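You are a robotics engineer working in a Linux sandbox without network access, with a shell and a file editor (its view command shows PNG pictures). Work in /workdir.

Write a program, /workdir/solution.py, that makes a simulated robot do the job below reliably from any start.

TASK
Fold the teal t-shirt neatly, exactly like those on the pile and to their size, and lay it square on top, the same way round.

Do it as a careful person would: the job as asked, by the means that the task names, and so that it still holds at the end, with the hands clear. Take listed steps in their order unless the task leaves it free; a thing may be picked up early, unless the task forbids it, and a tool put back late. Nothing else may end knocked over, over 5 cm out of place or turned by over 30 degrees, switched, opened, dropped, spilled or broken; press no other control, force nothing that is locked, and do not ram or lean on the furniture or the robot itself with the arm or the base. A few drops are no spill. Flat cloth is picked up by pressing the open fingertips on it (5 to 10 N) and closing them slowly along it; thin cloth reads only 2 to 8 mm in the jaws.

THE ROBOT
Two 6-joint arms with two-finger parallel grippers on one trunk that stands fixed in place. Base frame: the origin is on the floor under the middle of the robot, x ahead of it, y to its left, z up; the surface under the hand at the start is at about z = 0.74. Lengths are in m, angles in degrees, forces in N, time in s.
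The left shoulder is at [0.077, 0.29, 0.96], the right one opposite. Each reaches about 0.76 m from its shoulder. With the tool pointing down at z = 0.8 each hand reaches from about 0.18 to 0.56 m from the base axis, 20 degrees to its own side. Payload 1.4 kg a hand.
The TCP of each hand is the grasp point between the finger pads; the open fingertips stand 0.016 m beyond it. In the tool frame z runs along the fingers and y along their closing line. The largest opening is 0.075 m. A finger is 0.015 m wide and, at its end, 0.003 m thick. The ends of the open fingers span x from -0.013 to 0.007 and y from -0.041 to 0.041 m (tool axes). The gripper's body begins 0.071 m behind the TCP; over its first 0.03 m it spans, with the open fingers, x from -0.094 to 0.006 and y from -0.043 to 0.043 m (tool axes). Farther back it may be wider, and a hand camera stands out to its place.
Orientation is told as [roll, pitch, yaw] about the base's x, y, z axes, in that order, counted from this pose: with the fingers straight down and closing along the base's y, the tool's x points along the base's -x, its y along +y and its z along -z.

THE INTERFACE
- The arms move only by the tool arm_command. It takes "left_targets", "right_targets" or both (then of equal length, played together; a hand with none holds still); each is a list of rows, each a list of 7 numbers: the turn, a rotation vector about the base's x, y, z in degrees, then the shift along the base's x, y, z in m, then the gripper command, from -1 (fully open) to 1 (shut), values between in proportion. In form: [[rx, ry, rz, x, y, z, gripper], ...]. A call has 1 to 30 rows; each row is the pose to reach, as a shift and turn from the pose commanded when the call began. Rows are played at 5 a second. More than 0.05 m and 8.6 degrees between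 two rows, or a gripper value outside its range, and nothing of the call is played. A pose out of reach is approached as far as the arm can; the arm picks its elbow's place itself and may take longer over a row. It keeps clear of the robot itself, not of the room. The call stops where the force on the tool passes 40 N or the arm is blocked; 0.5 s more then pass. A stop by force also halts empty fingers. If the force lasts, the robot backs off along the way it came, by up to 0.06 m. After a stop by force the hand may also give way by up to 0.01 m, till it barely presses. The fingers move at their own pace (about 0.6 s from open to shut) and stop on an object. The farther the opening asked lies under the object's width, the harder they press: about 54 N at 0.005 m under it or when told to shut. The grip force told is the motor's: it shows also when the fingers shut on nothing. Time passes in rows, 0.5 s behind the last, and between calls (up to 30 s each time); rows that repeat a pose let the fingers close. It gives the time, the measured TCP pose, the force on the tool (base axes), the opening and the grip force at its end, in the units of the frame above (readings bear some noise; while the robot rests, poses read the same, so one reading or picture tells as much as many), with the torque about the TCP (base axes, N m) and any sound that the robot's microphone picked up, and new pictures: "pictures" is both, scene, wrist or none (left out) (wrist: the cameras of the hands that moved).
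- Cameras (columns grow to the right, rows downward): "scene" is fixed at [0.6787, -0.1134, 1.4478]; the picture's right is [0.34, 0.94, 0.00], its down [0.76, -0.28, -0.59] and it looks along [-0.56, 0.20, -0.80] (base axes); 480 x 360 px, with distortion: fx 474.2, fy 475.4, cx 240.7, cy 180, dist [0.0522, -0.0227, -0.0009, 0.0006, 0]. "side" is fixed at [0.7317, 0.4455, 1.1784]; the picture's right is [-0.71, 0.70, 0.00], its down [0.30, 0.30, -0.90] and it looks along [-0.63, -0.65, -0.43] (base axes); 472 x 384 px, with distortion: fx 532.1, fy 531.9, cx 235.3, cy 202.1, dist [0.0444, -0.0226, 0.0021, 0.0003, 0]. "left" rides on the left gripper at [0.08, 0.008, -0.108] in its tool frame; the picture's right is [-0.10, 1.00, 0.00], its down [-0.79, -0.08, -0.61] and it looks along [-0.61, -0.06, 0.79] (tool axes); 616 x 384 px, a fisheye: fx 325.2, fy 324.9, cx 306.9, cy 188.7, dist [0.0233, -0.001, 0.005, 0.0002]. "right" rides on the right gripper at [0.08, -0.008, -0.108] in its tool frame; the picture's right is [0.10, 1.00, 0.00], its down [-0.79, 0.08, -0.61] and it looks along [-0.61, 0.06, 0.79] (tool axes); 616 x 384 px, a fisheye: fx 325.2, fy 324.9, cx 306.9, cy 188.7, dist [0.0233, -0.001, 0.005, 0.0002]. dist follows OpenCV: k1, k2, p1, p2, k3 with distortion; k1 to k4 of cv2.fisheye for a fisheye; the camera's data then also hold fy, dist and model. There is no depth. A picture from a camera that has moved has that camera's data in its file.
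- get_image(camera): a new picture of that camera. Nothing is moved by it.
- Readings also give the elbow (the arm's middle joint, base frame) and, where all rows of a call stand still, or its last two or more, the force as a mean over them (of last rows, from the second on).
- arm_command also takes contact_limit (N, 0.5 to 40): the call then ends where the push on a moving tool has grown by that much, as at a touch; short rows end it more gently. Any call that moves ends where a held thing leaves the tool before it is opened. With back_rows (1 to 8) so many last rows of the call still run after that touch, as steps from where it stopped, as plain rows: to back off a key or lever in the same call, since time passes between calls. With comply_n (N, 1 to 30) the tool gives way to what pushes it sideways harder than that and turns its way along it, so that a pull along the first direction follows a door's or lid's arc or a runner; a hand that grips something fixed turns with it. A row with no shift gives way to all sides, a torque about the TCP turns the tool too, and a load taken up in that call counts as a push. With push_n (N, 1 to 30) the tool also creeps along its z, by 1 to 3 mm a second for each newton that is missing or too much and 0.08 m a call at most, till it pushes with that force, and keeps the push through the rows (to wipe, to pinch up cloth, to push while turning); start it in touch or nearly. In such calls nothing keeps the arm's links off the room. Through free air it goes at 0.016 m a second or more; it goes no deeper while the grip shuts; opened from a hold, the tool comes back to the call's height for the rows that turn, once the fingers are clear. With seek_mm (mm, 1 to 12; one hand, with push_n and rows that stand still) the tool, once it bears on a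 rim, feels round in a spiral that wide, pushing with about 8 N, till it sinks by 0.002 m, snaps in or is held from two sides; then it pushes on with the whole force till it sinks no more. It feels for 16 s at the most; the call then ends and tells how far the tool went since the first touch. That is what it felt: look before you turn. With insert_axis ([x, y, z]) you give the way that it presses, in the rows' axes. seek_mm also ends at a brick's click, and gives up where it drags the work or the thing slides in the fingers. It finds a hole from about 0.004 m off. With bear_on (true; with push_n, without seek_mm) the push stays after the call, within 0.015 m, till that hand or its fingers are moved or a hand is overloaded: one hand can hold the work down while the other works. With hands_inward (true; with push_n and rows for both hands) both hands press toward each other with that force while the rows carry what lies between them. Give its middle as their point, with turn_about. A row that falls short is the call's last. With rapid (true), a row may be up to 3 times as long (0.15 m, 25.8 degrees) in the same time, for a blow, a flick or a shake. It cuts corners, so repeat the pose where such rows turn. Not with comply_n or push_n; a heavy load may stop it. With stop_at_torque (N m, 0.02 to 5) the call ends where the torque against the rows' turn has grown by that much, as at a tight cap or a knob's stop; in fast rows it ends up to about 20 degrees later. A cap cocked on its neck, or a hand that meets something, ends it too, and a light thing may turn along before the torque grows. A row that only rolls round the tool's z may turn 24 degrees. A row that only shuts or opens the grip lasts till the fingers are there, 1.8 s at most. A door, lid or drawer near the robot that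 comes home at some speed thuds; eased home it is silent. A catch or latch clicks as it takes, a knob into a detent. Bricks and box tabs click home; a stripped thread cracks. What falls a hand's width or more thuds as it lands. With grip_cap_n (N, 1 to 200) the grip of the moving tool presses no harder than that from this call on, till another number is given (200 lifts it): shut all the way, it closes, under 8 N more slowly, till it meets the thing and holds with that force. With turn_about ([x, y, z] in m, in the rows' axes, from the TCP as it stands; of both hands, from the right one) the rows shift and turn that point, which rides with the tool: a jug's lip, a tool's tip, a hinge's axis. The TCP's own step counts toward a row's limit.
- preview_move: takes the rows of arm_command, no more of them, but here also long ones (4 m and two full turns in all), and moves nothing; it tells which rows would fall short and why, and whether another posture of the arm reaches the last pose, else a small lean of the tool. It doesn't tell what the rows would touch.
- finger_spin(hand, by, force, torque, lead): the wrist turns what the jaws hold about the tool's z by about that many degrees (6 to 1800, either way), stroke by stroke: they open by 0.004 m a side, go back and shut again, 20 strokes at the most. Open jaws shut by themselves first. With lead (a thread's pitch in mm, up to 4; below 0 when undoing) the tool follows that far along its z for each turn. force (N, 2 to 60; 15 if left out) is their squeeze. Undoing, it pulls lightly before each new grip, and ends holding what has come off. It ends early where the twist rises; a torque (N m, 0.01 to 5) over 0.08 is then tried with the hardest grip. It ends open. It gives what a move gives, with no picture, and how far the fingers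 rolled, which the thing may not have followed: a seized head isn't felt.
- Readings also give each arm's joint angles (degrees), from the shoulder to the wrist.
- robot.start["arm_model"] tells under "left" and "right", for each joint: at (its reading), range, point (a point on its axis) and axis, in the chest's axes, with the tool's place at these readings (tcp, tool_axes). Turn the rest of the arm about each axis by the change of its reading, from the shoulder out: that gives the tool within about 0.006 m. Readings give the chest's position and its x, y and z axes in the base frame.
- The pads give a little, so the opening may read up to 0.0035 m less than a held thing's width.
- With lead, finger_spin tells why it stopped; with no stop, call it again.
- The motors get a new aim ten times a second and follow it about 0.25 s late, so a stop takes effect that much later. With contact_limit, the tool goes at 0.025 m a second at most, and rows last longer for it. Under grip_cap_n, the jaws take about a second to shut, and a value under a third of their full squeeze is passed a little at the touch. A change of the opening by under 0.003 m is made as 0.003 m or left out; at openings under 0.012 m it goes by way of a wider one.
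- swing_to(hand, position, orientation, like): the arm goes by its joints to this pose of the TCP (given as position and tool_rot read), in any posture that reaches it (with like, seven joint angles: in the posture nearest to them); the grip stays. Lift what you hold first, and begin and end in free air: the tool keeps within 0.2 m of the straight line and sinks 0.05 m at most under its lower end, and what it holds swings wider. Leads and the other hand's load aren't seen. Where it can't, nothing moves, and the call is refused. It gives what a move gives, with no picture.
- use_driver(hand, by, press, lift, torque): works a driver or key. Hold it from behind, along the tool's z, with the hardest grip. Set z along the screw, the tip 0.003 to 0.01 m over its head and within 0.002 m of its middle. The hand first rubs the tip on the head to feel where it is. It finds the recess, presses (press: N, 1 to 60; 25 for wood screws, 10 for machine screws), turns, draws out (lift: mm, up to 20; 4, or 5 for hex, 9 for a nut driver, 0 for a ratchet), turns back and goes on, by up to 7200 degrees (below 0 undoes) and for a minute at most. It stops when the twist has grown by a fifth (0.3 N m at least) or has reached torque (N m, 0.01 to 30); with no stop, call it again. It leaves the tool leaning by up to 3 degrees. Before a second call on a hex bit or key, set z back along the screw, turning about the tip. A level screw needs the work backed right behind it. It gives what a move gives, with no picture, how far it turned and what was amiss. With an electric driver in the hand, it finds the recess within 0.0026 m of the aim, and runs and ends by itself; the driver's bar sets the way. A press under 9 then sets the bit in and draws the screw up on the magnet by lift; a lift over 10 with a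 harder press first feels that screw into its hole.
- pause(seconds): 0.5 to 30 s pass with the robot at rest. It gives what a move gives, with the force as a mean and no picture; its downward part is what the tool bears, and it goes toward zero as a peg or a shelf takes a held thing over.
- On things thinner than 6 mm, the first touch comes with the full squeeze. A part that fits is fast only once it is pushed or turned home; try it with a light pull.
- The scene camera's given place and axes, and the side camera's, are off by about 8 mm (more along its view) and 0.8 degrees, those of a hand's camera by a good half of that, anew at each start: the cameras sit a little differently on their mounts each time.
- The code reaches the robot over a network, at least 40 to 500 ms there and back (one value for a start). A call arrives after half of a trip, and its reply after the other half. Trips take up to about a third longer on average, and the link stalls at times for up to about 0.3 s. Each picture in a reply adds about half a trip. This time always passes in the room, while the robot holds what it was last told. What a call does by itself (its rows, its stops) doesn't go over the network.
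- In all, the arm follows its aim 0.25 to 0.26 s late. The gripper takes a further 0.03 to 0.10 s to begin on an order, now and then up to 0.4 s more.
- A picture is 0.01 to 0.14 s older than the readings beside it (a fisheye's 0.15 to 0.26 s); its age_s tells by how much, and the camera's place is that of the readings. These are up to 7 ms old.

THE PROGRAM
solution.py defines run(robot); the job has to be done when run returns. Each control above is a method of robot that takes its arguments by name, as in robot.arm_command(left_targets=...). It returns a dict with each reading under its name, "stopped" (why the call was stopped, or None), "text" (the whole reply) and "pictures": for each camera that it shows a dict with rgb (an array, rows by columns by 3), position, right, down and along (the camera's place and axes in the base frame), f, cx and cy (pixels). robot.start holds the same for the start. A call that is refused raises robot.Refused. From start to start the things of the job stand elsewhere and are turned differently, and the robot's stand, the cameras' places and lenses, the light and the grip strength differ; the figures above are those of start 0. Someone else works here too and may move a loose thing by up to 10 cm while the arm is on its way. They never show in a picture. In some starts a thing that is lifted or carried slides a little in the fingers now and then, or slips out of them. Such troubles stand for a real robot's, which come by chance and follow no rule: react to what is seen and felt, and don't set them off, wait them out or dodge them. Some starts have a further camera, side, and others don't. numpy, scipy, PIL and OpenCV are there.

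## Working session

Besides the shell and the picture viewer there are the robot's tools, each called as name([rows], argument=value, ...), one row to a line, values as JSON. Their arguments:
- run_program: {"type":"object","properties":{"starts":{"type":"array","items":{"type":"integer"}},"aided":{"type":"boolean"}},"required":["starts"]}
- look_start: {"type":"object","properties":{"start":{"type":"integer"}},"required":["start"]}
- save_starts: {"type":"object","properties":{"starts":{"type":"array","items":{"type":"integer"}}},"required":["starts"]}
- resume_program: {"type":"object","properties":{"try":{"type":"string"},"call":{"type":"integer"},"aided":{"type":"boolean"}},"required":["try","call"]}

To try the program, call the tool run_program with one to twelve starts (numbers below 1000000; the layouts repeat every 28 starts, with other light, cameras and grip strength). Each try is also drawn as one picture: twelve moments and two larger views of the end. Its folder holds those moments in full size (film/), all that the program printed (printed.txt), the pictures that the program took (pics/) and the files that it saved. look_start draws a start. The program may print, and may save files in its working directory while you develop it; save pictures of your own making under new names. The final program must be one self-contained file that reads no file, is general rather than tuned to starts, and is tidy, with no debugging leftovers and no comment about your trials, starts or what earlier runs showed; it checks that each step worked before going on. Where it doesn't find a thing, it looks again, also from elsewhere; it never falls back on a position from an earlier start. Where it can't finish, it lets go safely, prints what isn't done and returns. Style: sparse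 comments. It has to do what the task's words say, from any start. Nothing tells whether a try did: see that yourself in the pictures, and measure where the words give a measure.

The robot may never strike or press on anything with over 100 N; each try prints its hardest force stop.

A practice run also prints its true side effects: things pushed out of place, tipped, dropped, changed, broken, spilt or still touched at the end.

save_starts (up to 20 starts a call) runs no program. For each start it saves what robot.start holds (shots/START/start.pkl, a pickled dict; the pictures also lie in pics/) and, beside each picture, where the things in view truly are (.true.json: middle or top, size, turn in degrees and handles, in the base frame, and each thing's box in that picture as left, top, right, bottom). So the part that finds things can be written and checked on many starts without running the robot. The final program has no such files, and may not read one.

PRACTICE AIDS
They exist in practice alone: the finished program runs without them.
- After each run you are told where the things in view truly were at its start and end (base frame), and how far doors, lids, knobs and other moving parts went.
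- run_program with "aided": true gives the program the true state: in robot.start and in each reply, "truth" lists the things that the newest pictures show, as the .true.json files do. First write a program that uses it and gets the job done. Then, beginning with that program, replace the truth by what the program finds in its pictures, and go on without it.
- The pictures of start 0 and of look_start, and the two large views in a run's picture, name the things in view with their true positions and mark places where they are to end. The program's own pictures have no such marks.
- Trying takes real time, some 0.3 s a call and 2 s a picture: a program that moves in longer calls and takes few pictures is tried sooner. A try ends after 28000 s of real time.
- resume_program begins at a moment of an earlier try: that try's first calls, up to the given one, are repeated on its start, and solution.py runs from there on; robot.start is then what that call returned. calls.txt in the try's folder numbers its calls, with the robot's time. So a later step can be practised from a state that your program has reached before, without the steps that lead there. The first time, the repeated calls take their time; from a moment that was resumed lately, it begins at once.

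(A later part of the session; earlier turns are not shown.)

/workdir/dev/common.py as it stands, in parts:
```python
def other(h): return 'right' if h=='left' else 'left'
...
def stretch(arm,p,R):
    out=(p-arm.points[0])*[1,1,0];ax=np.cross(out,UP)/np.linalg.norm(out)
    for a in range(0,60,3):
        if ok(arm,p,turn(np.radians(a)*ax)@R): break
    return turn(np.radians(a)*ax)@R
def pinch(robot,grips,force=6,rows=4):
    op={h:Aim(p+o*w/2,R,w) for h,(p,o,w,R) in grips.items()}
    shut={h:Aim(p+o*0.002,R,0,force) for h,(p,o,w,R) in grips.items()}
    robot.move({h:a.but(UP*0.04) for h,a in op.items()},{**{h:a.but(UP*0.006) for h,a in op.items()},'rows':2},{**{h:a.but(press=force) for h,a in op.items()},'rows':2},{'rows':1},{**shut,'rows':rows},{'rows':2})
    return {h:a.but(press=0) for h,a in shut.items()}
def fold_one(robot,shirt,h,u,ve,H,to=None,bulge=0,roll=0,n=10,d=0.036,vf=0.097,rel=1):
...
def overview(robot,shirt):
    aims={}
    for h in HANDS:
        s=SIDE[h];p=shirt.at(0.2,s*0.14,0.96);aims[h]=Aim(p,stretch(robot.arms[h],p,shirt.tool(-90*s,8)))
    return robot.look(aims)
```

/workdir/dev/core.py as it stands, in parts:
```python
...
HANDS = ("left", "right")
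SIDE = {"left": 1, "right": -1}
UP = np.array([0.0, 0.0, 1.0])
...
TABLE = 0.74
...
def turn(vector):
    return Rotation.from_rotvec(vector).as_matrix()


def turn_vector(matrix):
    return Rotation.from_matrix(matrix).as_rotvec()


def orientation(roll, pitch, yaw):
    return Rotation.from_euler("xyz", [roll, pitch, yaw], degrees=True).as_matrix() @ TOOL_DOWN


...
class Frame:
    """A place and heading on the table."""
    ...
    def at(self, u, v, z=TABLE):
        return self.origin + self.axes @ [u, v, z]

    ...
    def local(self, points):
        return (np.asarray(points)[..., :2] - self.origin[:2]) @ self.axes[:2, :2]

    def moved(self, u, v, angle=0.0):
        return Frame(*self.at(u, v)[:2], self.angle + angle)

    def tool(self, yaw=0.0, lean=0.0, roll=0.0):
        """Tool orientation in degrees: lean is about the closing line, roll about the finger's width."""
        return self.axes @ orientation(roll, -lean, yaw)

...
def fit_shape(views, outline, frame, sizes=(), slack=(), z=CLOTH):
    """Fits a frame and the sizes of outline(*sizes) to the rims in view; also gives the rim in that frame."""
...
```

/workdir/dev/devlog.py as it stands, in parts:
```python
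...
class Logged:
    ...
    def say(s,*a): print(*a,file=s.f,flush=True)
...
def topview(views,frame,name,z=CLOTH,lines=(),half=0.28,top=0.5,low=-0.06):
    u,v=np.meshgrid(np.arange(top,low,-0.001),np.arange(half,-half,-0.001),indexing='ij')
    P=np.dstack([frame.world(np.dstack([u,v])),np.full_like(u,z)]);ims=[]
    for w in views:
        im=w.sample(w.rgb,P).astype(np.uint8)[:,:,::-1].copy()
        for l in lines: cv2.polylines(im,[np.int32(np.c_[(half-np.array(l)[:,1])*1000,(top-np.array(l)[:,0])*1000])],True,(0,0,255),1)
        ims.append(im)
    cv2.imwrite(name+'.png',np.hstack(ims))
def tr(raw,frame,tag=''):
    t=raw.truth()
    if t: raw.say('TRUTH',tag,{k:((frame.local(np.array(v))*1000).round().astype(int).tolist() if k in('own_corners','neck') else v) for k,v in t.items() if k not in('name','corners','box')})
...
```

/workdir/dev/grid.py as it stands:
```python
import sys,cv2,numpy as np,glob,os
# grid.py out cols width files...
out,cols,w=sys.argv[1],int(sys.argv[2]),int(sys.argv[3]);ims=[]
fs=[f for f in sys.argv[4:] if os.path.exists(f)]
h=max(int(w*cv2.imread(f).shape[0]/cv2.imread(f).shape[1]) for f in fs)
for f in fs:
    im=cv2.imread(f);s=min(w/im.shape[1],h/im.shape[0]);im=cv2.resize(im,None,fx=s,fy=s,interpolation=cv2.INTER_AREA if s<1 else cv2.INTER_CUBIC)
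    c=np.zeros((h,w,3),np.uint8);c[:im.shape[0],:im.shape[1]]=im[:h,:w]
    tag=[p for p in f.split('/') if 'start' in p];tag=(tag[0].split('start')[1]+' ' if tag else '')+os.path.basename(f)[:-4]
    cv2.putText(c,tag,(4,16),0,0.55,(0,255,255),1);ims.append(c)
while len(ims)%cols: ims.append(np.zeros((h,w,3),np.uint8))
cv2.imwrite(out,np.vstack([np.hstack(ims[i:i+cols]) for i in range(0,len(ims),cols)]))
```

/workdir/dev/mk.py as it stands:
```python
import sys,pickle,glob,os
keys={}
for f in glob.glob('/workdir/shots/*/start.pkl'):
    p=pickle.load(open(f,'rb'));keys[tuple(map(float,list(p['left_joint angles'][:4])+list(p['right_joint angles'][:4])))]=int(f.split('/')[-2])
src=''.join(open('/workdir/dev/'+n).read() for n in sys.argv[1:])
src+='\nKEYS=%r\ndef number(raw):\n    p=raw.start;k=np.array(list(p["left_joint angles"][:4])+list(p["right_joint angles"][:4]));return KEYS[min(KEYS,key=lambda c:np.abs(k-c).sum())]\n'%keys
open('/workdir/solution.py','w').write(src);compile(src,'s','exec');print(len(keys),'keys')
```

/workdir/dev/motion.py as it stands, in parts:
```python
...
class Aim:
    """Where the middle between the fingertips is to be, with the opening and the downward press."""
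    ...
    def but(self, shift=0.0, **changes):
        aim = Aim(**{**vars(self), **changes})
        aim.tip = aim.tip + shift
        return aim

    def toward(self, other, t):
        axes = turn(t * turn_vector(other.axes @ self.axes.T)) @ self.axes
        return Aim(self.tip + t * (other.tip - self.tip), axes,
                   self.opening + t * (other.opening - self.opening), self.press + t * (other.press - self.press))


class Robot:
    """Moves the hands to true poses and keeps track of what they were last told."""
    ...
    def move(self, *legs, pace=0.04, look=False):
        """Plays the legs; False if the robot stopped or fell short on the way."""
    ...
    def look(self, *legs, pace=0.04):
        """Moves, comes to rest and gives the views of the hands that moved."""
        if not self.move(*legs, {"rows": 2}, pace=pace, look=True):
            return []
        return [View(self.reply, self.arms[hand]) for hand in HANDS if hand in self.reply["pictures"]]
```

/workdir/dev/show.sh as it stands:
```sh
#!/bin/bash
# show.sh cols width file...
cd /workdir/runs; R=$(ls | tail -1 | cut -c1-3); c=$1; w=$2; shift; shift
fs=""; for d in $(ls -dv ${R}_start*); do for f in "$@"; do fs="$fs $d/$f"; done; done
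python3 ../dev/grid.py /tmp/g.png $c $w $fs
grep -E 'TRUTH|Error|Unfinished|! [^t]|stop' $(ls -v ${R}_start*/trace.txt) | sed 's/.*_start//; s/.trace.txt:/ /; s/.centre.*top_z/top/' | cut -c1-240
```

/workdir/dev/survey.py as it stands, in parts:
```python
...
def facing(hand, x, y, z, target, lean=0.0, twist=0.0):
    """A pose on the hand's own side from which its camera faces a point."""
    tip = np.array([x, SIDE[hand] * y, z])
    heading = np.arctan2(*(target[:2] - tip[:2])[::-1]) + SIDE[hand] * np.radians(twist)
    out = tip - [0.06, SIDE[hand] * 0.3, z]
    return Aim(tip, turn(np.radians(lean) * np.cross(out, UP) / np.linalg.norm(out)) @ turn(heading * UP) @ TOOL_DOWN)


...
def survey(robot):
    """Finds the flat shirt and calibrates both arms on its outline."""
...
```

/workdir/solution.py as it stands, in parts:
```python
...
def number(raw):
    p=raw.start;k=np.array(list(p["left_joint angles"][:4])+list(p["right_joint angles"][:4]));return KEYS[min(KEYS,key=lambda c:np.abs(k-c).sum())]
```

View /tmp/g.png

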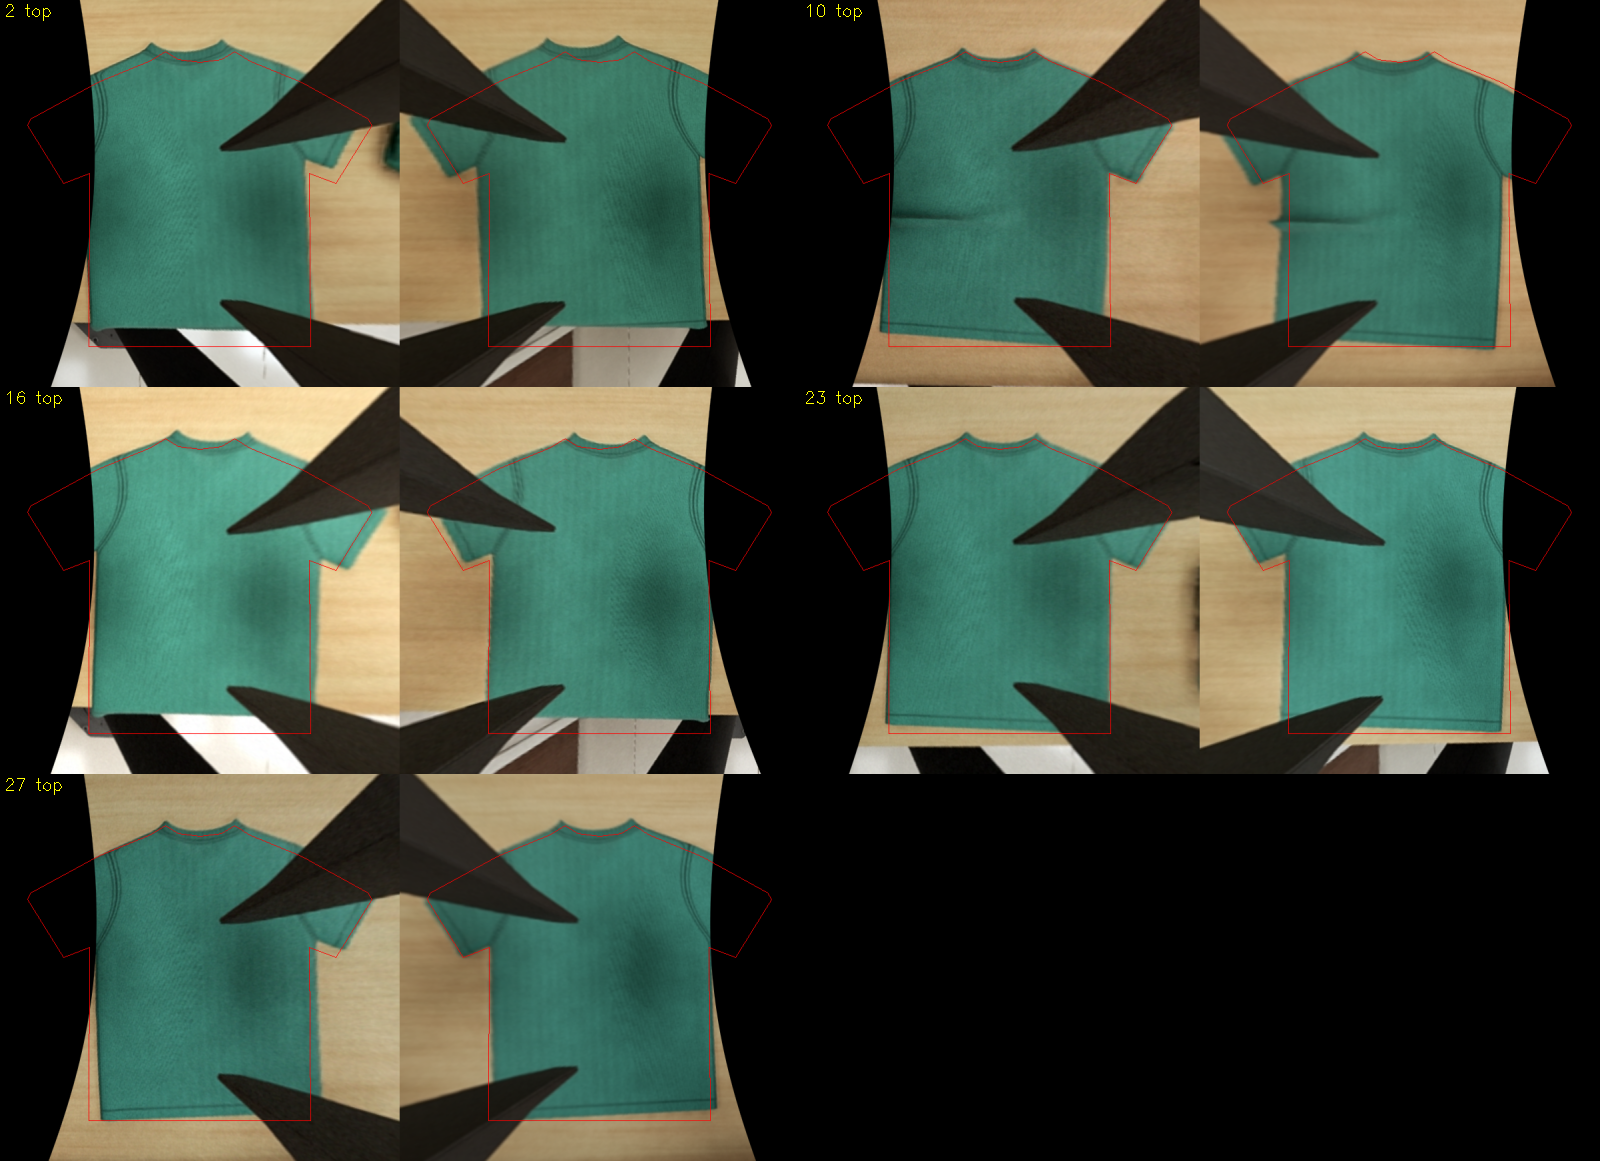

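```bash
cd /workdir/dev; cat >> common.py <<'E'
def box(length,width): return np.array([[0,width/2],[length,width/2],[length,-width/2],[0,-width/2]])
def pile_truth(raw):
    t=max([t for _,_,r in raw.log for t in r.get('truth') or [] if t['name'].startswith('folded')],key=lambda t:t['centre'][2])
    return Frame(*t['centre'][:2],np.radians(t['yaw']+90)).moved(-0.1145,0)
def watch(robot,h,target,dx=0,far=0.2,z=0.86):
    p=np.array([target[0]+dx,target[1]+SIDE[h]*far,z]);R=turn(np.arctan2(*(target-p)[1::-1])*UP)@orientation(0,-25,0)
    robot.move({h:Aim(p,stretch(robot.arms[h],p,R))})
def snap(robot,h,name):
    r=robot.robot.get_image(camera=h);cv2.imwrite(name+'.png',r['pictures'][h]['rgb'][:,:,::-1])
def half_fold(robot,strip,h,H,end=0.415,d=0.04,sweep=0.035):
    s=SIDE[h];arm=robot.arms[h];U=strip.axes[:,0];R=strip.tool(-90*s);p=strip.at(d,0,TABLE+0.001)
    robot.move({h:Aim(p+UP*0.08-U*0.02,R,d+0.008)})
    pinch(robot,{h:(p,-U,d+0.008,R)})
    u1=end-d;R1=stretch(arm,strip.at(u1+sweep,0,TABLE+0.05),R);legs=[];n=14
    for t in np.linspace(0,1,n+1)[1:]:
        k=(1-np.cos(t*np.pi))/2*0.5+t*0.5;b=np.sin(t*np.pi)**0.7 if t<1 else 0
        legs.append({h:Aim(strip.at(d+k*(u1-d),0,TABLE+0.002+H*b+0.025*min(1,t*3)),turn(t*turn_vector(R1@R.T))@R,0)})
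    robot.move(*legs[:7],pace=0.048);snap(robot,other(h),'a1')
    robot.move(*legs[7:],pace=0.048);snap(robot,other(h),'a2')
    a=legs[-1][h]
    robot.move({h:a.but(U*0.008,opening=0.02),'rows':2},{h:a.but(U*sweep,opening=0.02),'rows':3},{h:a.but(U*(sweep-0.02)+UP*0.07,opening=0.02)})
    snap(robot,other(h),'a3')
E
cat > e7.py <<'E'
def pick(robot,pack,rho,w,push,yaw=90):
    h='right';U=pack.axes[:,0];R=turn(-np.radians(rho)*pack.axes[:,1])@pack.tool(yaw);c=U*np.cos(np.radians(rho))+UP*np.sin(np.radians(rho))
    low=lambda u,w,z=0,press=0:Aim(pack.at(u,0,TABLE+0.002+z)+c*w/2,R,w,press)
    robot.move({h:low(-0.03,w,0.1)},{h:low(-0.015,w,0.008),'rows':3},{h:low(-0.015,w,0,3),'rows':2})
    robot.move({h:low(push,w,0,3),'rows':4},{'rows':1});snap(robot,'left','b1')
    a=low(push+(w-0.0)*np.cos(np.radians(rho))*(0.8 if rho<40 else 0.3),0,0,3)
    robot.move({h:a,'rows':5},{'rows':2});snap(robot,'left','b2')
    return a
def experiment(raw):
    H,rho,w,push={45:(0.06,0,0.06,-0.012),73:(0.10,20,0.06,-0.005),101:(0.14,35,0.06,0.005),129:(0.08,50,0.06,0.02),157:(0.10,62,0.06,0.03),185:(0.12,50,0.05,0.03)}[number(raw)]
    robot=Robot(raw);shirt=survey(robot);pile=pile_truth(raw)
    for i,h in enumerate(HANDS):
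        robot.move({other(h):facing(other(h),0.33,0.27,0.93,shirt.at(0.2,0))})
        fold_one(robot,shirt,h,0.325,0.254,0.035,vf=0.094,rel=2)
    views=overview(robot,shirt)
    strip,size,_=fit_shape(views,box,shirt,(0.43,0.189),(0.03,0.03),TABLE+0.008);raw.say('strip',shirt.local(strip.origin),strip.angle-shirt.angle,size)
    watch(robot,'left',strip.at(0.25,0),far=0.24)
    half_fold(robot,strip,'right',H)
    views=overview(robot,shirt.moved(0.05,0));tr(raw,strip)
    pack,size,_=fit_shape(views,box,strip.moved(0.21,0),(0.22,0.189),(0.03,0.03),TABLE+0.014);raw.say('TRUTH pack',strip.local(pack.origin),pack.angle-strip.angle,size)
    topview(views,pack,'top',z=TABLE+0.015,lines=[box(0.229,0.189)],half=0.15,top=0.29,low=-0.06)
    watch(robot,'left',pack.at(0.02,0),far=0.22,z=0.82)
    a=pick(robot,pack,rho,w,push);h='right'
    hang=Aim(pack.at(0.03,0,TABLE+0.3),stretch(robot.arms[h],pack.at(0.03,0,TABLE+0.3),pack.tool(90)),0)
    robot.move({h:a.but(UP*0.03,press=0),'rows':2},{h:a.toward(hang,0.5).but(press=0,tip=pack.at(0.06,0,TABLE+0.15))},{h:hang});snap(robot,'left','b3')
    mid=pile.at(0.05,0.05,TABLE+0.33);R=lambda yaw:stretch(robot.arms[h],mid,pile.tool(yaw))
    robot.move({h:Aim(mid,R(0),0),'left':facing('left',0.45,0.0,0.95,pile.at(0.1,0),20)},{h:Aim(mid,R(-90),0)},pace=0.03)
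    Z=0.802;L=0.19;legs=[]
    for u,z,lean in [(0.22,L+0.04,20),(0.23,L+0.01,20),(0.19,L-0.03,20),(0.12,0.11,25),(0.06,0.05,35),(0.03,0.025,45)]:
        p=pile.at(u,0,Z+z);legs.append({h:Aim(p,stretch(robot.arms[h],p,turn(-np.radians(lean)*pile.axes[:,1])@pile.tool(-90)),0),'rows':2})
    robot.move(*legs[:2],pace=0.03);snap(robot,'left','c1')
    robot.move(*legs[2:],pace=0.03);snap(robot,'left','c2')
    a=legs[-1][h];U=pile.axes[:,0]
    robot.move({h:a.but(opening=0.035),'rows':2},{h:a.but(-U*0.05+UP*0.02,opening=0.035),'rows':3},{h:a.but(-U*0.05+UP*0.12,opening=0.035)});snap(robot,'left','c3')
    p=pile.at(0.1,0.0,1.0);views=robot.look({h:Aim(pile.at(0.11,-0.08,1.03),stretch(robot.arms[h],pile.at(0.11,-0.08,1.03),pile.tool(90)))});tr(raw,pile)
    topview(views,pile,'end',z=0.82,lines=[box(0.229,0.189)],half=0.2,top=0.3,low=-0.07)
E
python3 mk.py core.py motion.py survey.py devlog.py common.py e7.py
```

```text
40 keys
```

run_program(starts=[45,73,101,129,157,185], aided=true)

```text
start 45: the program ran to its end; ended at 78 s after 32 calls; force stops 0; side effects: prize tee is still touched; picture: runs/014_start45/film.png
truly, at the start (base frame, m): teal t-shirt middle [0.448, 0.002, 0.742], its own corners (two of the hem, then the upper outer ends) [[0.203, -0.143, 0.742], [0.232, 0.189, 0.742], [0.585, 0.243, 0.743], [0.54, -0.259, 0.743]], the middle of its top edge [0.65, -0.016, 0.742], 100% lying open; folded teal t-shirt middle [0.407, -0.444, 0.792], turned -76.0 degrees; folded teal t-shirt middle [0.419, -0.44, 0.771], turned -75.0 degrees; folded teal t-shirt middle [0.412, -0.434, 0.75], turned -77.0 degrees
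truly, at the end (base frame, m): teal t-shirt middle [0.527, -0.01, 0.753], its own corners (two of the hem, then the upper outer ends) [[0.627, -0.085, 0.772], [0.548, -0.032, 0.764], [0.549, -0.04, 0.755], [0.553, 0.036, 0.755]], the middle of its top edge [0.641, -0.021, 0.742], 25% lying open; folded teal t-shirt middle [0.412, -0.434, 0.75], turned -77.0 degrees
hand].append((self.joints_for(hand, aim, near), aim))
                       ~~~~~~~~~~~~~~~^^^^^^^^^^^^^^^^^
  File "solution.py", line 393, in joints_for
    raise Unfinished(f"the {hand} hand cannot reach {aim.tip.round(2)}")
<run_path>.Unfinished: the right hand cannot reach [ 0.48 -0.    0.85]

start 73: the program ran to its end; ended at 88 s after 41 calls; force stops 0; side effects: none; picture: runs/014_start73/film.png
truly, at the start (base frame, m): teal t-shirt middle [0.448, 0.002, 0.742], its own corners (two of the hem, then the upper outer ends) [[0.203, -0.143, 0.742], [0.232, 0.189, 0.742], [0.585, 0.243, 0.743], [0.54, -0.259, 0.743]], the middle of its top edge [0.65, -0.016, 0.742], 100% lying open; folded teal t-shirt middle [0.407, -0.444, 0.792], turned -76.0 degrees; folded teal t-shirt middle [0.419, -0.44, 0.771], turned -75.0 degrees; folded teal t-shirt middle [0.412, -0.434, 0.75], turned -77.0 degrees
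truly, at the end (base frame, m): teal t-shirt middle [0.422, -0.447, 0.821], its own corners (two of the hem, then the upper outer ends) [[0.507, -0.353, 0.789], [0.475, -0.488, 0.806], [0.458, -0.411, 0.819], [0.471, -0.475, 0.829]], the middle of its top edge [0.5, -0.429, 0.808], 26% lying open; folded teal t-shirt middle [0.407, -0.444, 0.792], turned -76.0 degrees; folded teal t-shirt middle [0.419, -0.44, 0.771], turned -75.0 degrees; folded teal t-shirt middle [0.412, -0.434, 0.75], turned -77.0 degrees
hand].append((self.joints_for(hand, aim, near), aim))
                       ~~~~~~~~~~~~~~~^^^^^^^^^^^^^^^^^
  File "solution.py", line 393, in joints_for
    raise Unfinished(f"the {hand} hand cannot reach {aim.tip.round(2)}")
<run_path>.Unfinished: the right hand cannot reach [ 0.35 -0.5   0.99]

start 101: the program ran to its end; ended at 94 s after 41 calls; force stops 0; side effects: none; picture: runs/014_start101/film.png
truly, at the start (base frame, m): teal t-shirt middle [0.448, 0.002, 0.742], its own corners (two of the hem, then the upper outer ends) [[0.203, -0.143, 0.742], [0.232, 0.189, 0.742], [0.585, 0.243, 0.743], [0.54, -0.259, 0.743]], the middle of its top edge [0.65, -0.016, 0.742], 100% lying open; folded teal t-shirt middle [0.407, -0.444, 0.792], turned -76.0 degrees; folded teal t-shirt middle [0.419, -0.44, 0.771], turned -75.0 degrees; folded teal t-shirt middle [0.412, -0.434, 0.75], turned -77.0 degrees
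truly, at the end (base frame, m): teal t-shirt middle [0.414, -0.45, 0.822], its own corners (two of the hem, then the upper outer ends) [[0.47, -0.399, 0.804], [0.489, -0.475, 0.811], [0.443, -0.409, 0.829], [0.44, -0.474, 0.825]], the middle of its top edge [0.516, -0.409, 0.802], 26% lying open; folded teal t-shirt middle [0.407, -0.444, 0.792], turned -76.0 degrees; folded teal t-shirt middle [0.419, -0.44, 0.771], turned -75.0 degrees; folded teal t-shirt middle [0.412, -0.434, 0.75], turned -77.0 degrees
hand].append((self.joints_for(hand, aim, near), aim))
                       ~~~~~~~~~~~~~~~^^^^^^^^^^^^^^^^^
  File "solution.py", line 393, in joints_for
    raise Unfinished(f"the {hand} hand cannot reach {aim.tip.round(2)}")
<run_path>.Unfinished: the right hand cannot reach [ 0.35 -0.5   0.99]

start 129: the program ran to its end; ended at 89 s after 41 calls; force stops 1, the hardest at 40 N; side effects: none; picture: runs/014_start129/film.png
truly, at the start (base frame, m): teal t-shirt middle [0.448, 0.002, 0.742], its own corners (two of the hem, then the upper outer ends) [[0.203, -0.143, 0.742], [0.232, 0.189, 0.742], [0.585, 0.243, 0.743], [0.54, -0.259, 0.743]], the middle of its top edge [0.65, -0.016, 0.742], 100% lying open; folded teal t-shirt middle [0.407, -0.444, 0.792], turned -76.0 degrees; folded teal t-shirt middle [0.419, -0.44, 0.771], turned -75.0 degrees; folded teal t-shirt middle [0.412, -0.434, 0.75], turned -77.0 degrees
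truly, at the end (base frame, m): teal t-shirt middle [0.419, -0.451, 0.824], its own corners (two of the hem, then the upper outer ends) [[0.469, -0.399, 0.804], [0.484, -0.457, 0.814], [0.452, -0.425, 0.829], [0.456, -0.476, 0.83]], the middle of its top edge [0.507, -0.435, 0.804], 24% lying open; folded teal t-shirt middle [0.407, -0.444, 0.792], turned -76.0 degrees; folded teal t-shirt middle [0.419, -0.44, 0.771], turned -75.0 degrees; folded teal t-shirt middle [0.412, -0.434, 0.75], turned -77.0 degrees
hand].append((self.joints_for(hand, aim, near), aim))
                       ~~~~~~~~~~~~~~~^^^^^^^^^^^^^^^^^
  File "solution.py", line 393, in joints_for
    raise Unfinished(f"the {hand} hand cannot reach {aim.tip.round(2)}")
<run_path>.Unfinished: the right hand cannot reach [ 0.35 -0.5   0.99]

start 157: the program ran to its end; ended at 106 s after 41 calls; force stops 1, the hardest at 40 N; side effects: none; picture: runs/014_start157/film.png
truly, at the start (base frame, m): teal t-shirt middle [0.448, 0.002, 0.742], its own corners (two of the hem, then the upper outer ends) [[0.203, -0.143, 0.742], [0.232, 0.189, 0.742], [0.585, 0.243, 0.743], [0.54, -0.259, 0.743]], the middle of its top edge [0.65, -0.016, 0.742], 100% lying open; folded teal t-shirt middle [0.407, -0.444, 0.792], turned -76.0 degrees; folded teal t-shirt middle [0.419, -0.44, 0.771], turned -75.0 degrees; folded teal t-shirt middle [0.412, -0.434, 0.75], turned -77.0 degrees
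truly, at the end (base frame, m): teal t-shirt middle [0.434, -0.434, 0.82], its own corners (two of the hem, then the upper outer ends) [[0.439, -0.387, 0.811], [0.477, -0.431, 0.818], [0.475, -0.392, 0.836], [0.411, -0.344, 0.772]], the middle of its top edge [0.534, -0.452, 0.788], 28% lying open; folded teal t-shirt middle [0.407, -0.444, 0.792], turned -76.0 degrees; folded teal t-shirt middle [0.419, -0.44, 0.771], turned -75.0 degrees; folded teal t-shirt middle [0.412, -0.434, 0.75], turned -77.0 degrees
hand].append((self.joints_for(hand, aim, near), aim))
                       ~~~~~~~~~~~~~~~^^^^^^^^^^^^^^^^^
  File "solution.py", line 393, in joints_for
    raise Unfinished(f"the {hand} hand cannot reach {aim.tip.round(2)}")
<run_path>.Unfinished: the right hand cannot reach [ 0.35 -0.5   0.99]

start 185: the program ran to its end; ended at 92 s after 41 calls; force stops 2, the hardest at 40 N; side effects: none; picture: runs/014_start185/film.png
truly, at the start (base frame, m): teal t-shirt middle [0.448, 0.002, 0.742], its own corners (two of the hem, then the upper outer ends) [[0.203, -0.143, 0.742], [0.232, 0.189, 0.742], [0.585, 0.243, 0.743], [0.54, -0.259, 0.743]], the middle of its top edge [0.65, -0.016, 0.742], 100% lying open; folded teal t-shirt middle [0.407, -0.444, 0.792], turned -76.0 degrees; folded teal t-shirt middle [0.419, -0.44, 0.771], turned -75.0 degrees; folded teal t-shirt middle [0.412, -0.434, 0.75], turned -77.0 degrees
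truly, at the end (base frame, m): teal t-shirt middle [0.434, -0.436, 0.82], its own corners (two of the hem, then the upper outer ends) [[0.5, -0.364, 0.804], [0.483, -0.487, 0.827], [0.459, -0.392, 0.832], [0.42, -0.343, 0.758]], the middle of its top edge [0.534, -0.442, 0.794], 27% lying open; folded teal t-shirt middle [0.407, -0.444, 0.792], turned -76.0 degrees; folded teal t-shirt middle [0.419, -0.44, 0.771], turned -75.0 degrees; folded teal t-shirt middle [0.412, -0.434, 0.75], turned -77.0 degrees
hand].append((self.joints_for(hand, aim, near), aim))
                       ~~~~~~~~~~~~~~~^^^^^^^^^^^^^^^^^
  File "solution.py", line 393, in joints_for
    raise Unfinished(f"the {hand} hand cannot reach {aim.tip.round(2)}")
<run_path>.Unfinished: the right hand cannot reach [ 0.35 -0.5   0.99]
```

```bash
/workdir/dev/show.sh 5 400 a1.png a2.png a3.png top.png b1.png
```

```text
45 TRUTH  {top': 0.789, 'own_corners': [[418, -69], [342, -18], [336, -29], [335, 49]], 'lies_open': 0.27, 'neck': [425, 0]}
45 TRUTH pack [0.2108 0.004 ] -0.03168291943174237 [0.2055 0.1864]
45     raise Unfinished(f"the {hand} hand cannot reach {aim.tip.round(2)}")
45 <run_path>.Unfinished: the right hand cannot reach [ 0.48 -0.    0.85]
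73 TRUTH  {top': 0.798, 'own_corners': [[346, 4], [336, 19], [337, -13], [338, 46]], 'lies_open': 0.27, 'neck': [426, 14]}
73 TRUTH pack [0.2141 0.0053] -0.03067290455448221 [0.2009 0.1885]
73     raise Unfinished(f"the {hand} hand cannot reach {aim.tip.round(2)}")
73 <run_path>.Unfinished: the right hand cannot reach [ 0.35 -0.5   0.99]
101 TRUTH  {top': 0.792, 'own_corners': [[336, 1], [349, 8], [336, -22], [333, 41]], 'lies_open': 0.27, 'neck': [426, 7]}
101 TRUTH pack [0.2127 0.0021] -0.023216579158191503 [0.2042 0.1864]
101     raise Unfinished(f"the {hand} hand cannot reach {aim.tip.round(2)}")
101 <run_path>.Unfinished: the right hand cannot reach [ 0.35 -0.5   0.99]
129 TRUTH  {top': 0.798, 'own_corners': [[344, 7], [335, 15], [335, -5], [337, 40]], 'lies_open': 0.27, 'neck': [426, 4]}
129 TRUTH pack [0.2141 0.0025] -0.021447397588170852 [0.2021 0.1854]
129 #29 arm_command t=68.8 wall 4 stopped in row 5 (right hand): the force on the tool passed its limit at 40 N (the readings are from after the stop); the commanded pose is now the measured one | r n5 [0.444, 0.005, 0.777] F[1, 0, 0] w59.8
129       ! stops so far: 1, the hardest at 40 N
129       ! stopped in row 5 (right hand): the force on the tool passed its limit at 40 N (the readings are from after the stop); the commanded pose is now the measured one
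129       ! stops so far: 1, the hardest at 40 N
129       ! stops so far: 1, the hardest at 40 N
129       ! stops so far: 1, the hardest at 40 N
129       ! stops so far: 1, the hardest at 40 N
129       ! stops so far: 1, the hardest at 40 N
129       ! stops so far: 1, the hardest at 40 N
129     raise Unfinished(f"the {hand} hand cannot reach {aim.tip.round(2)}")
129 <run_path>.Unfinished: the right hand cannot reach [ 0.35 -0.5   0.99]
157 TRUTH  {top': 0.802, 'own_corners': [[353, 2], [369, 25], [329, -23], [340, 55]], 'lies_open': 0.26, 'neck': [427, 8]}
157 TRUTH pack [0.2139 0.0055] -0.014933941463211267 [0.2028 0.1889]
157 #29 arm_command t=80.3 wall 3 stopped in row 4 (right hand): the force on the tool passed its limit at 40 N (the readings are from after the stop); the commanded pose is now the measured one | r n5 [0.431, 0.012, 0.778] F[0, 2, -1] w59.
157       ! stops so far: 1, the hardest at 40 N
157       ! stopped in row 4 (right hand): the force on the tool passed its limit at 40 N (the readings are from after the stop); the commanded pose is now the measured one
157       ! stops so far: 1, the hardest at 40 N
157       ! stops so far: 1, the hardest at 40 N
157       ! stops so far: 1, the hardest at 40 N
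157       ! stops so far: 1, the hardest at 40 N
157       ! stops so far: 1, the hardest at 40 N
157       ! stops so far: 1, the hardest at 40 N
157     raise Unfinished(f"the {hand} hand cannot reach {aim.tip.round(2)}")
157 <run_path>.Unfinished: the right hand cannot reach [ 0.35 -0.5   0.99]
185 TRUTH  {top': 0.808, 'own_corners': [[318, -46], [334, 19], [335, -16], [334, 37]], 'lies_open': 0.28, 'neck': [427, 9]}
185 TRUTH pack [0.209  0.0127] -0.010647659809038132 [0.2054 0.21  ]
185 #29 arm_command t=70.9 wall 1 stopped in row 4 (right hand): the force on the tool passed its limit at 40 N (the readings are from after the stop); the commanded pose is now the measured one | r n5 [0.427, 0.016, 0.773] F[1, 1, 0] w49.8
185       ! stops so far: 1, the hardest at 40 N
185       ! stopped in row 4 (right hand): the force on the tool passed its limit at 40 N (the readings are from after the stop); the commanded pose is now the measured one
185 #31 arm_command t=72.9 wall 10 stopped in row 5 (right hand): the force on the tool passed its limit at 40 N (the readings are from after the stop); the commanded pose is now the measured one | r n7 [0.44, 0.008, 0.761] F[0, 0, 1] w3.8 
185       ! stops so far: 2, the hardest at 40 N
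185       ! stopped in row 5 (right hand): the force on the tool passed its limit at 40 N (the readings are from after the stop); the commanded pose is now the measured one
185       ! stops so far: 2, the hardest at 40 N
185       ! stops so far: 2, the hardest at 40 N
185       ! stops so far: 2, the hardest at 40 N
185       ! stops so far: 2, the hardest at 40 N
185       ! stops so far: 2, the hardest at 40 N
185     raise Unfinished(f"the {hand} hand cannot reach {aim.tip.round(2)}")
185 <run_path>.Unfinished: the right hand cannot reach [ 0.35 -0.5   0.99]
```

View /tmp/g.png

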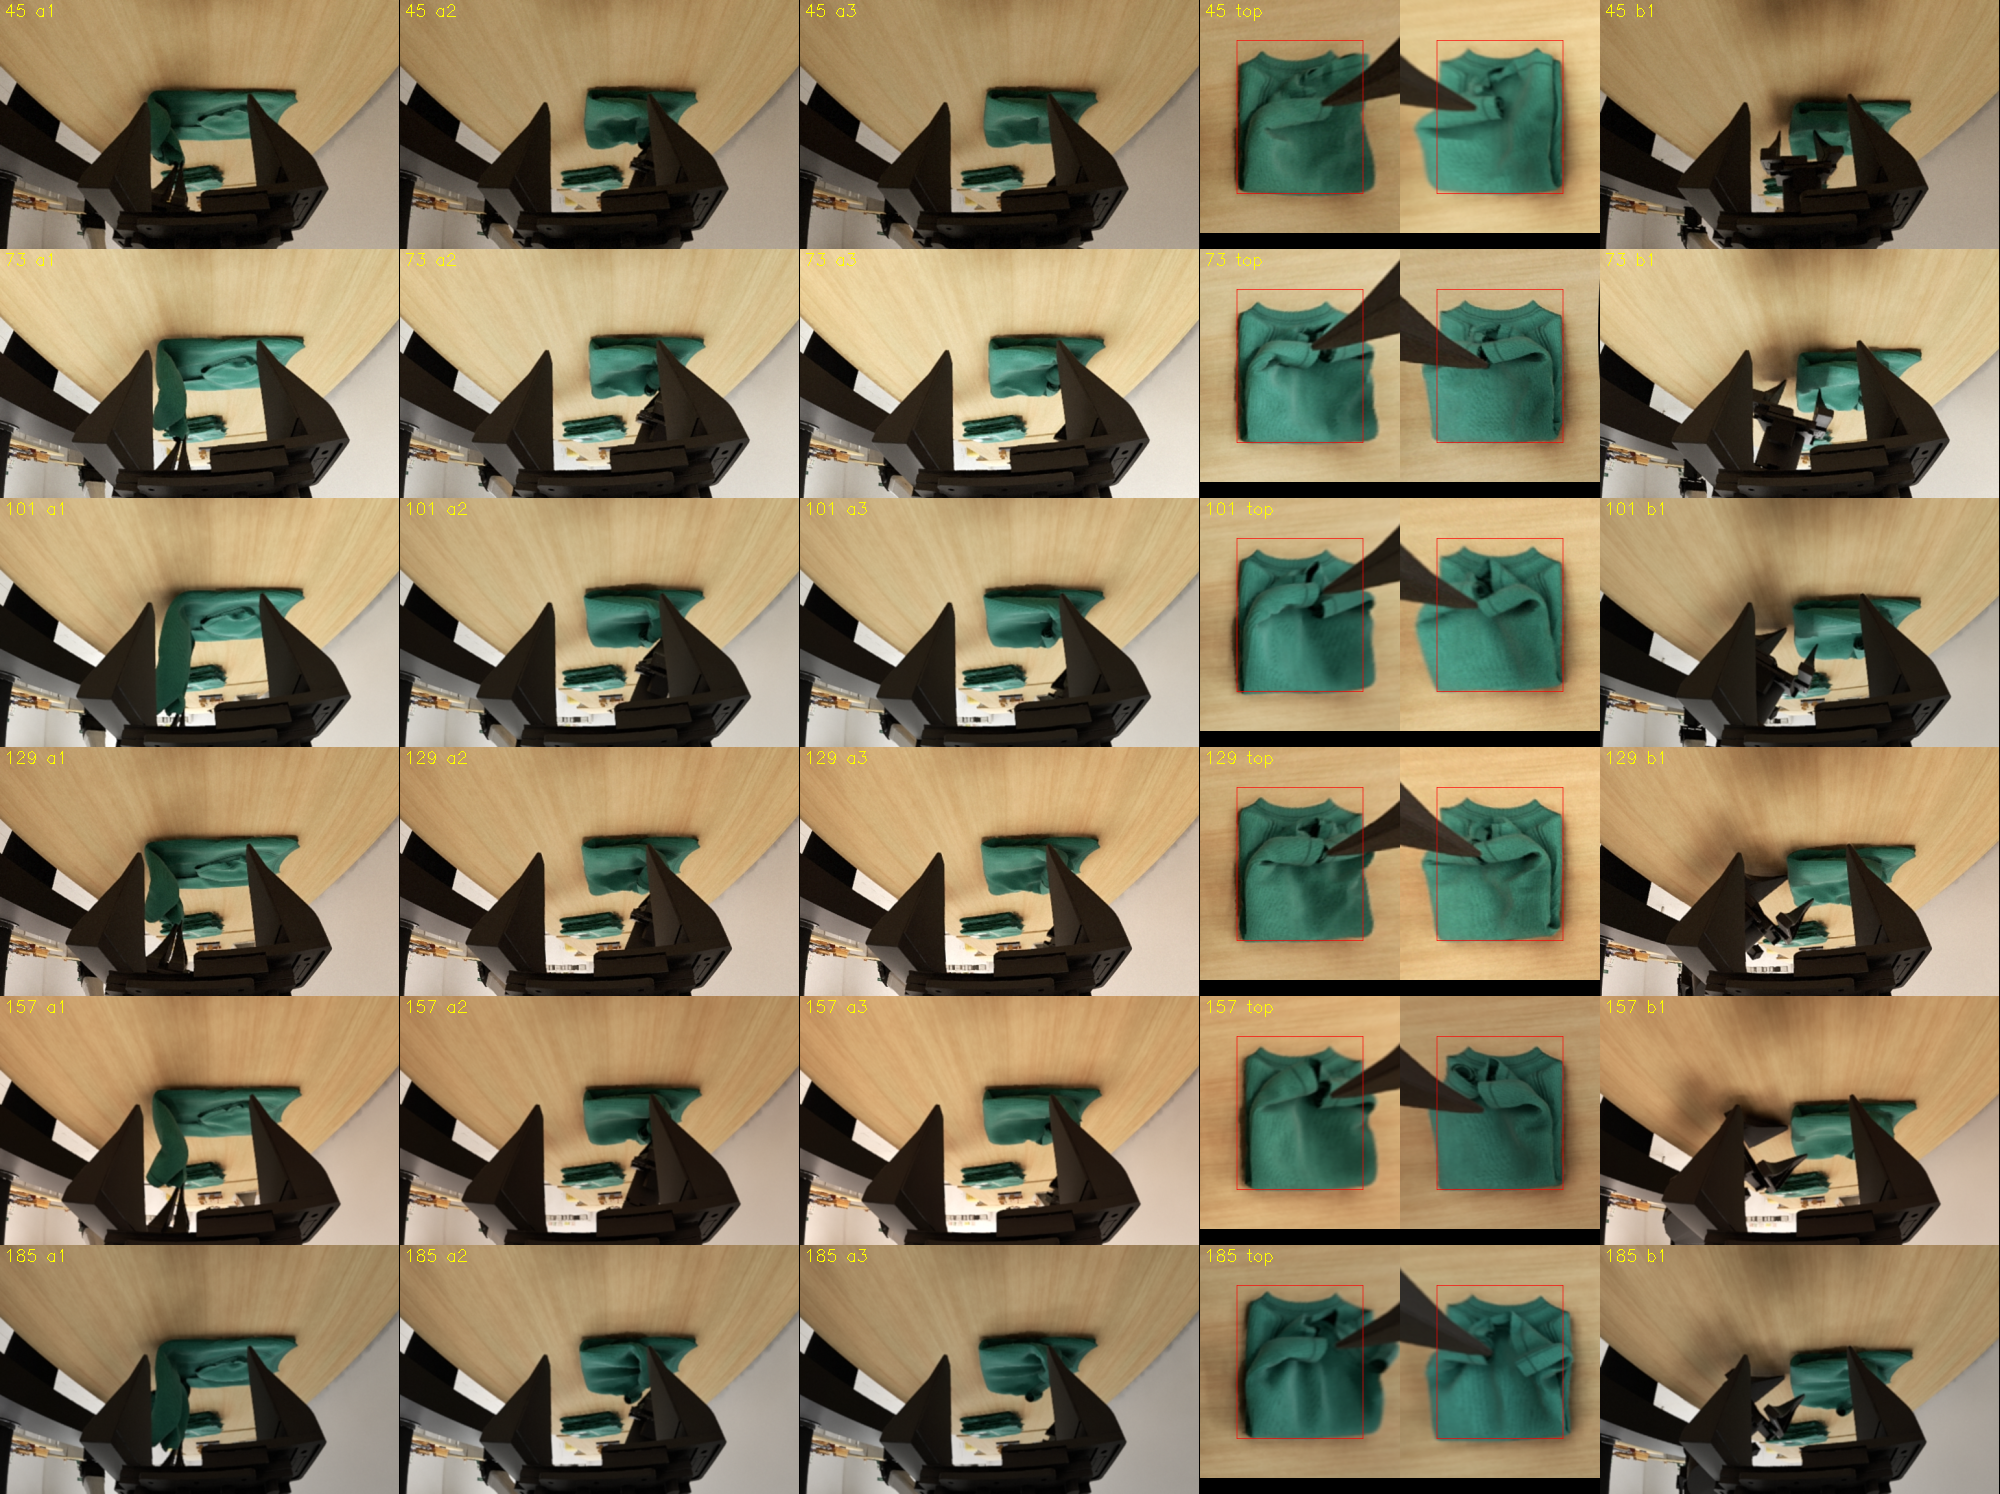

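```bash
cd /workdir/runs; sed -i "s/grep -E 'TRUTH|Error|Unfinished|! \[^t\]|stop'/grep -E 'TRUTH|Error|>.Unfinished|! [^ts]|^#.*stop'/" ../dev/show.sh; python3 - <<'E'
import cv2,numpy as np
rows=[]
for s in (73,101,157):
    rows.append(np.hstack([cv2.imread(f'014_start{s}/{n}.png')[::-1,::-1][60:330,130:490] for n in ('b1','b2','b3','c1','c3')]))
cv2.imwrite('/tmp/g.png',np.vstack(rows))
E
sed -n '29,34p' 014_start157/trace.txt | cut -c1-100 >/dev/null; grep -h '^#\(29\|3[0-9]\|4\)' 014_start101/trace.txt | grep -v get_im | cut -c1-170
```

```text
#4 arm_command t=10.4 wall 3  | l n8 [0.542, 0.24, 0.918] F[0, 0, 1] w75.0 g0 | r n8 [0.541, -0.24, 0.917] F[-2, 0, 1] w75.0 g0
#29 arm_command t=72.2 wall 1  | r n5 [0.442, -0.003, 0.772] F[-5, -2, 4] w60.1 g0
#31 arm_command t=74.8 wall 13  | r n7 [0.464, -0.004, 0.758] F[-4, -2, 4] w6.1 g8
#33 arm_command t=78.1 wall 25  | r n10 [0.456, -0.012, 1.066] F[-3, -1, -2] w3.6 g57
#35 arm_command t=84.9 wall 55  | l n27 [0.454, -0.003, 0.975] F[-2, 2, 0] w75.0 g0 | r n27 [0.332, -0.411, 1.089] F[3, -2, 2] w3.4 g57
#36 arm_command t=87.4 wall 13  | r n8 [0.513, -0.42, 1.023] F[-6, 2, -4] w3.4 g57
#38 arm_command t=90.6 wall 22  | r n10 [0.318, -0.474, 0.844] F[0, 0, 2] w3.4 g57
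#40 arm_command t=93.8 wall 20  | r n8 [0.266, -0.483, 0.956] F[1, 0, -2] w35.5 g0
```

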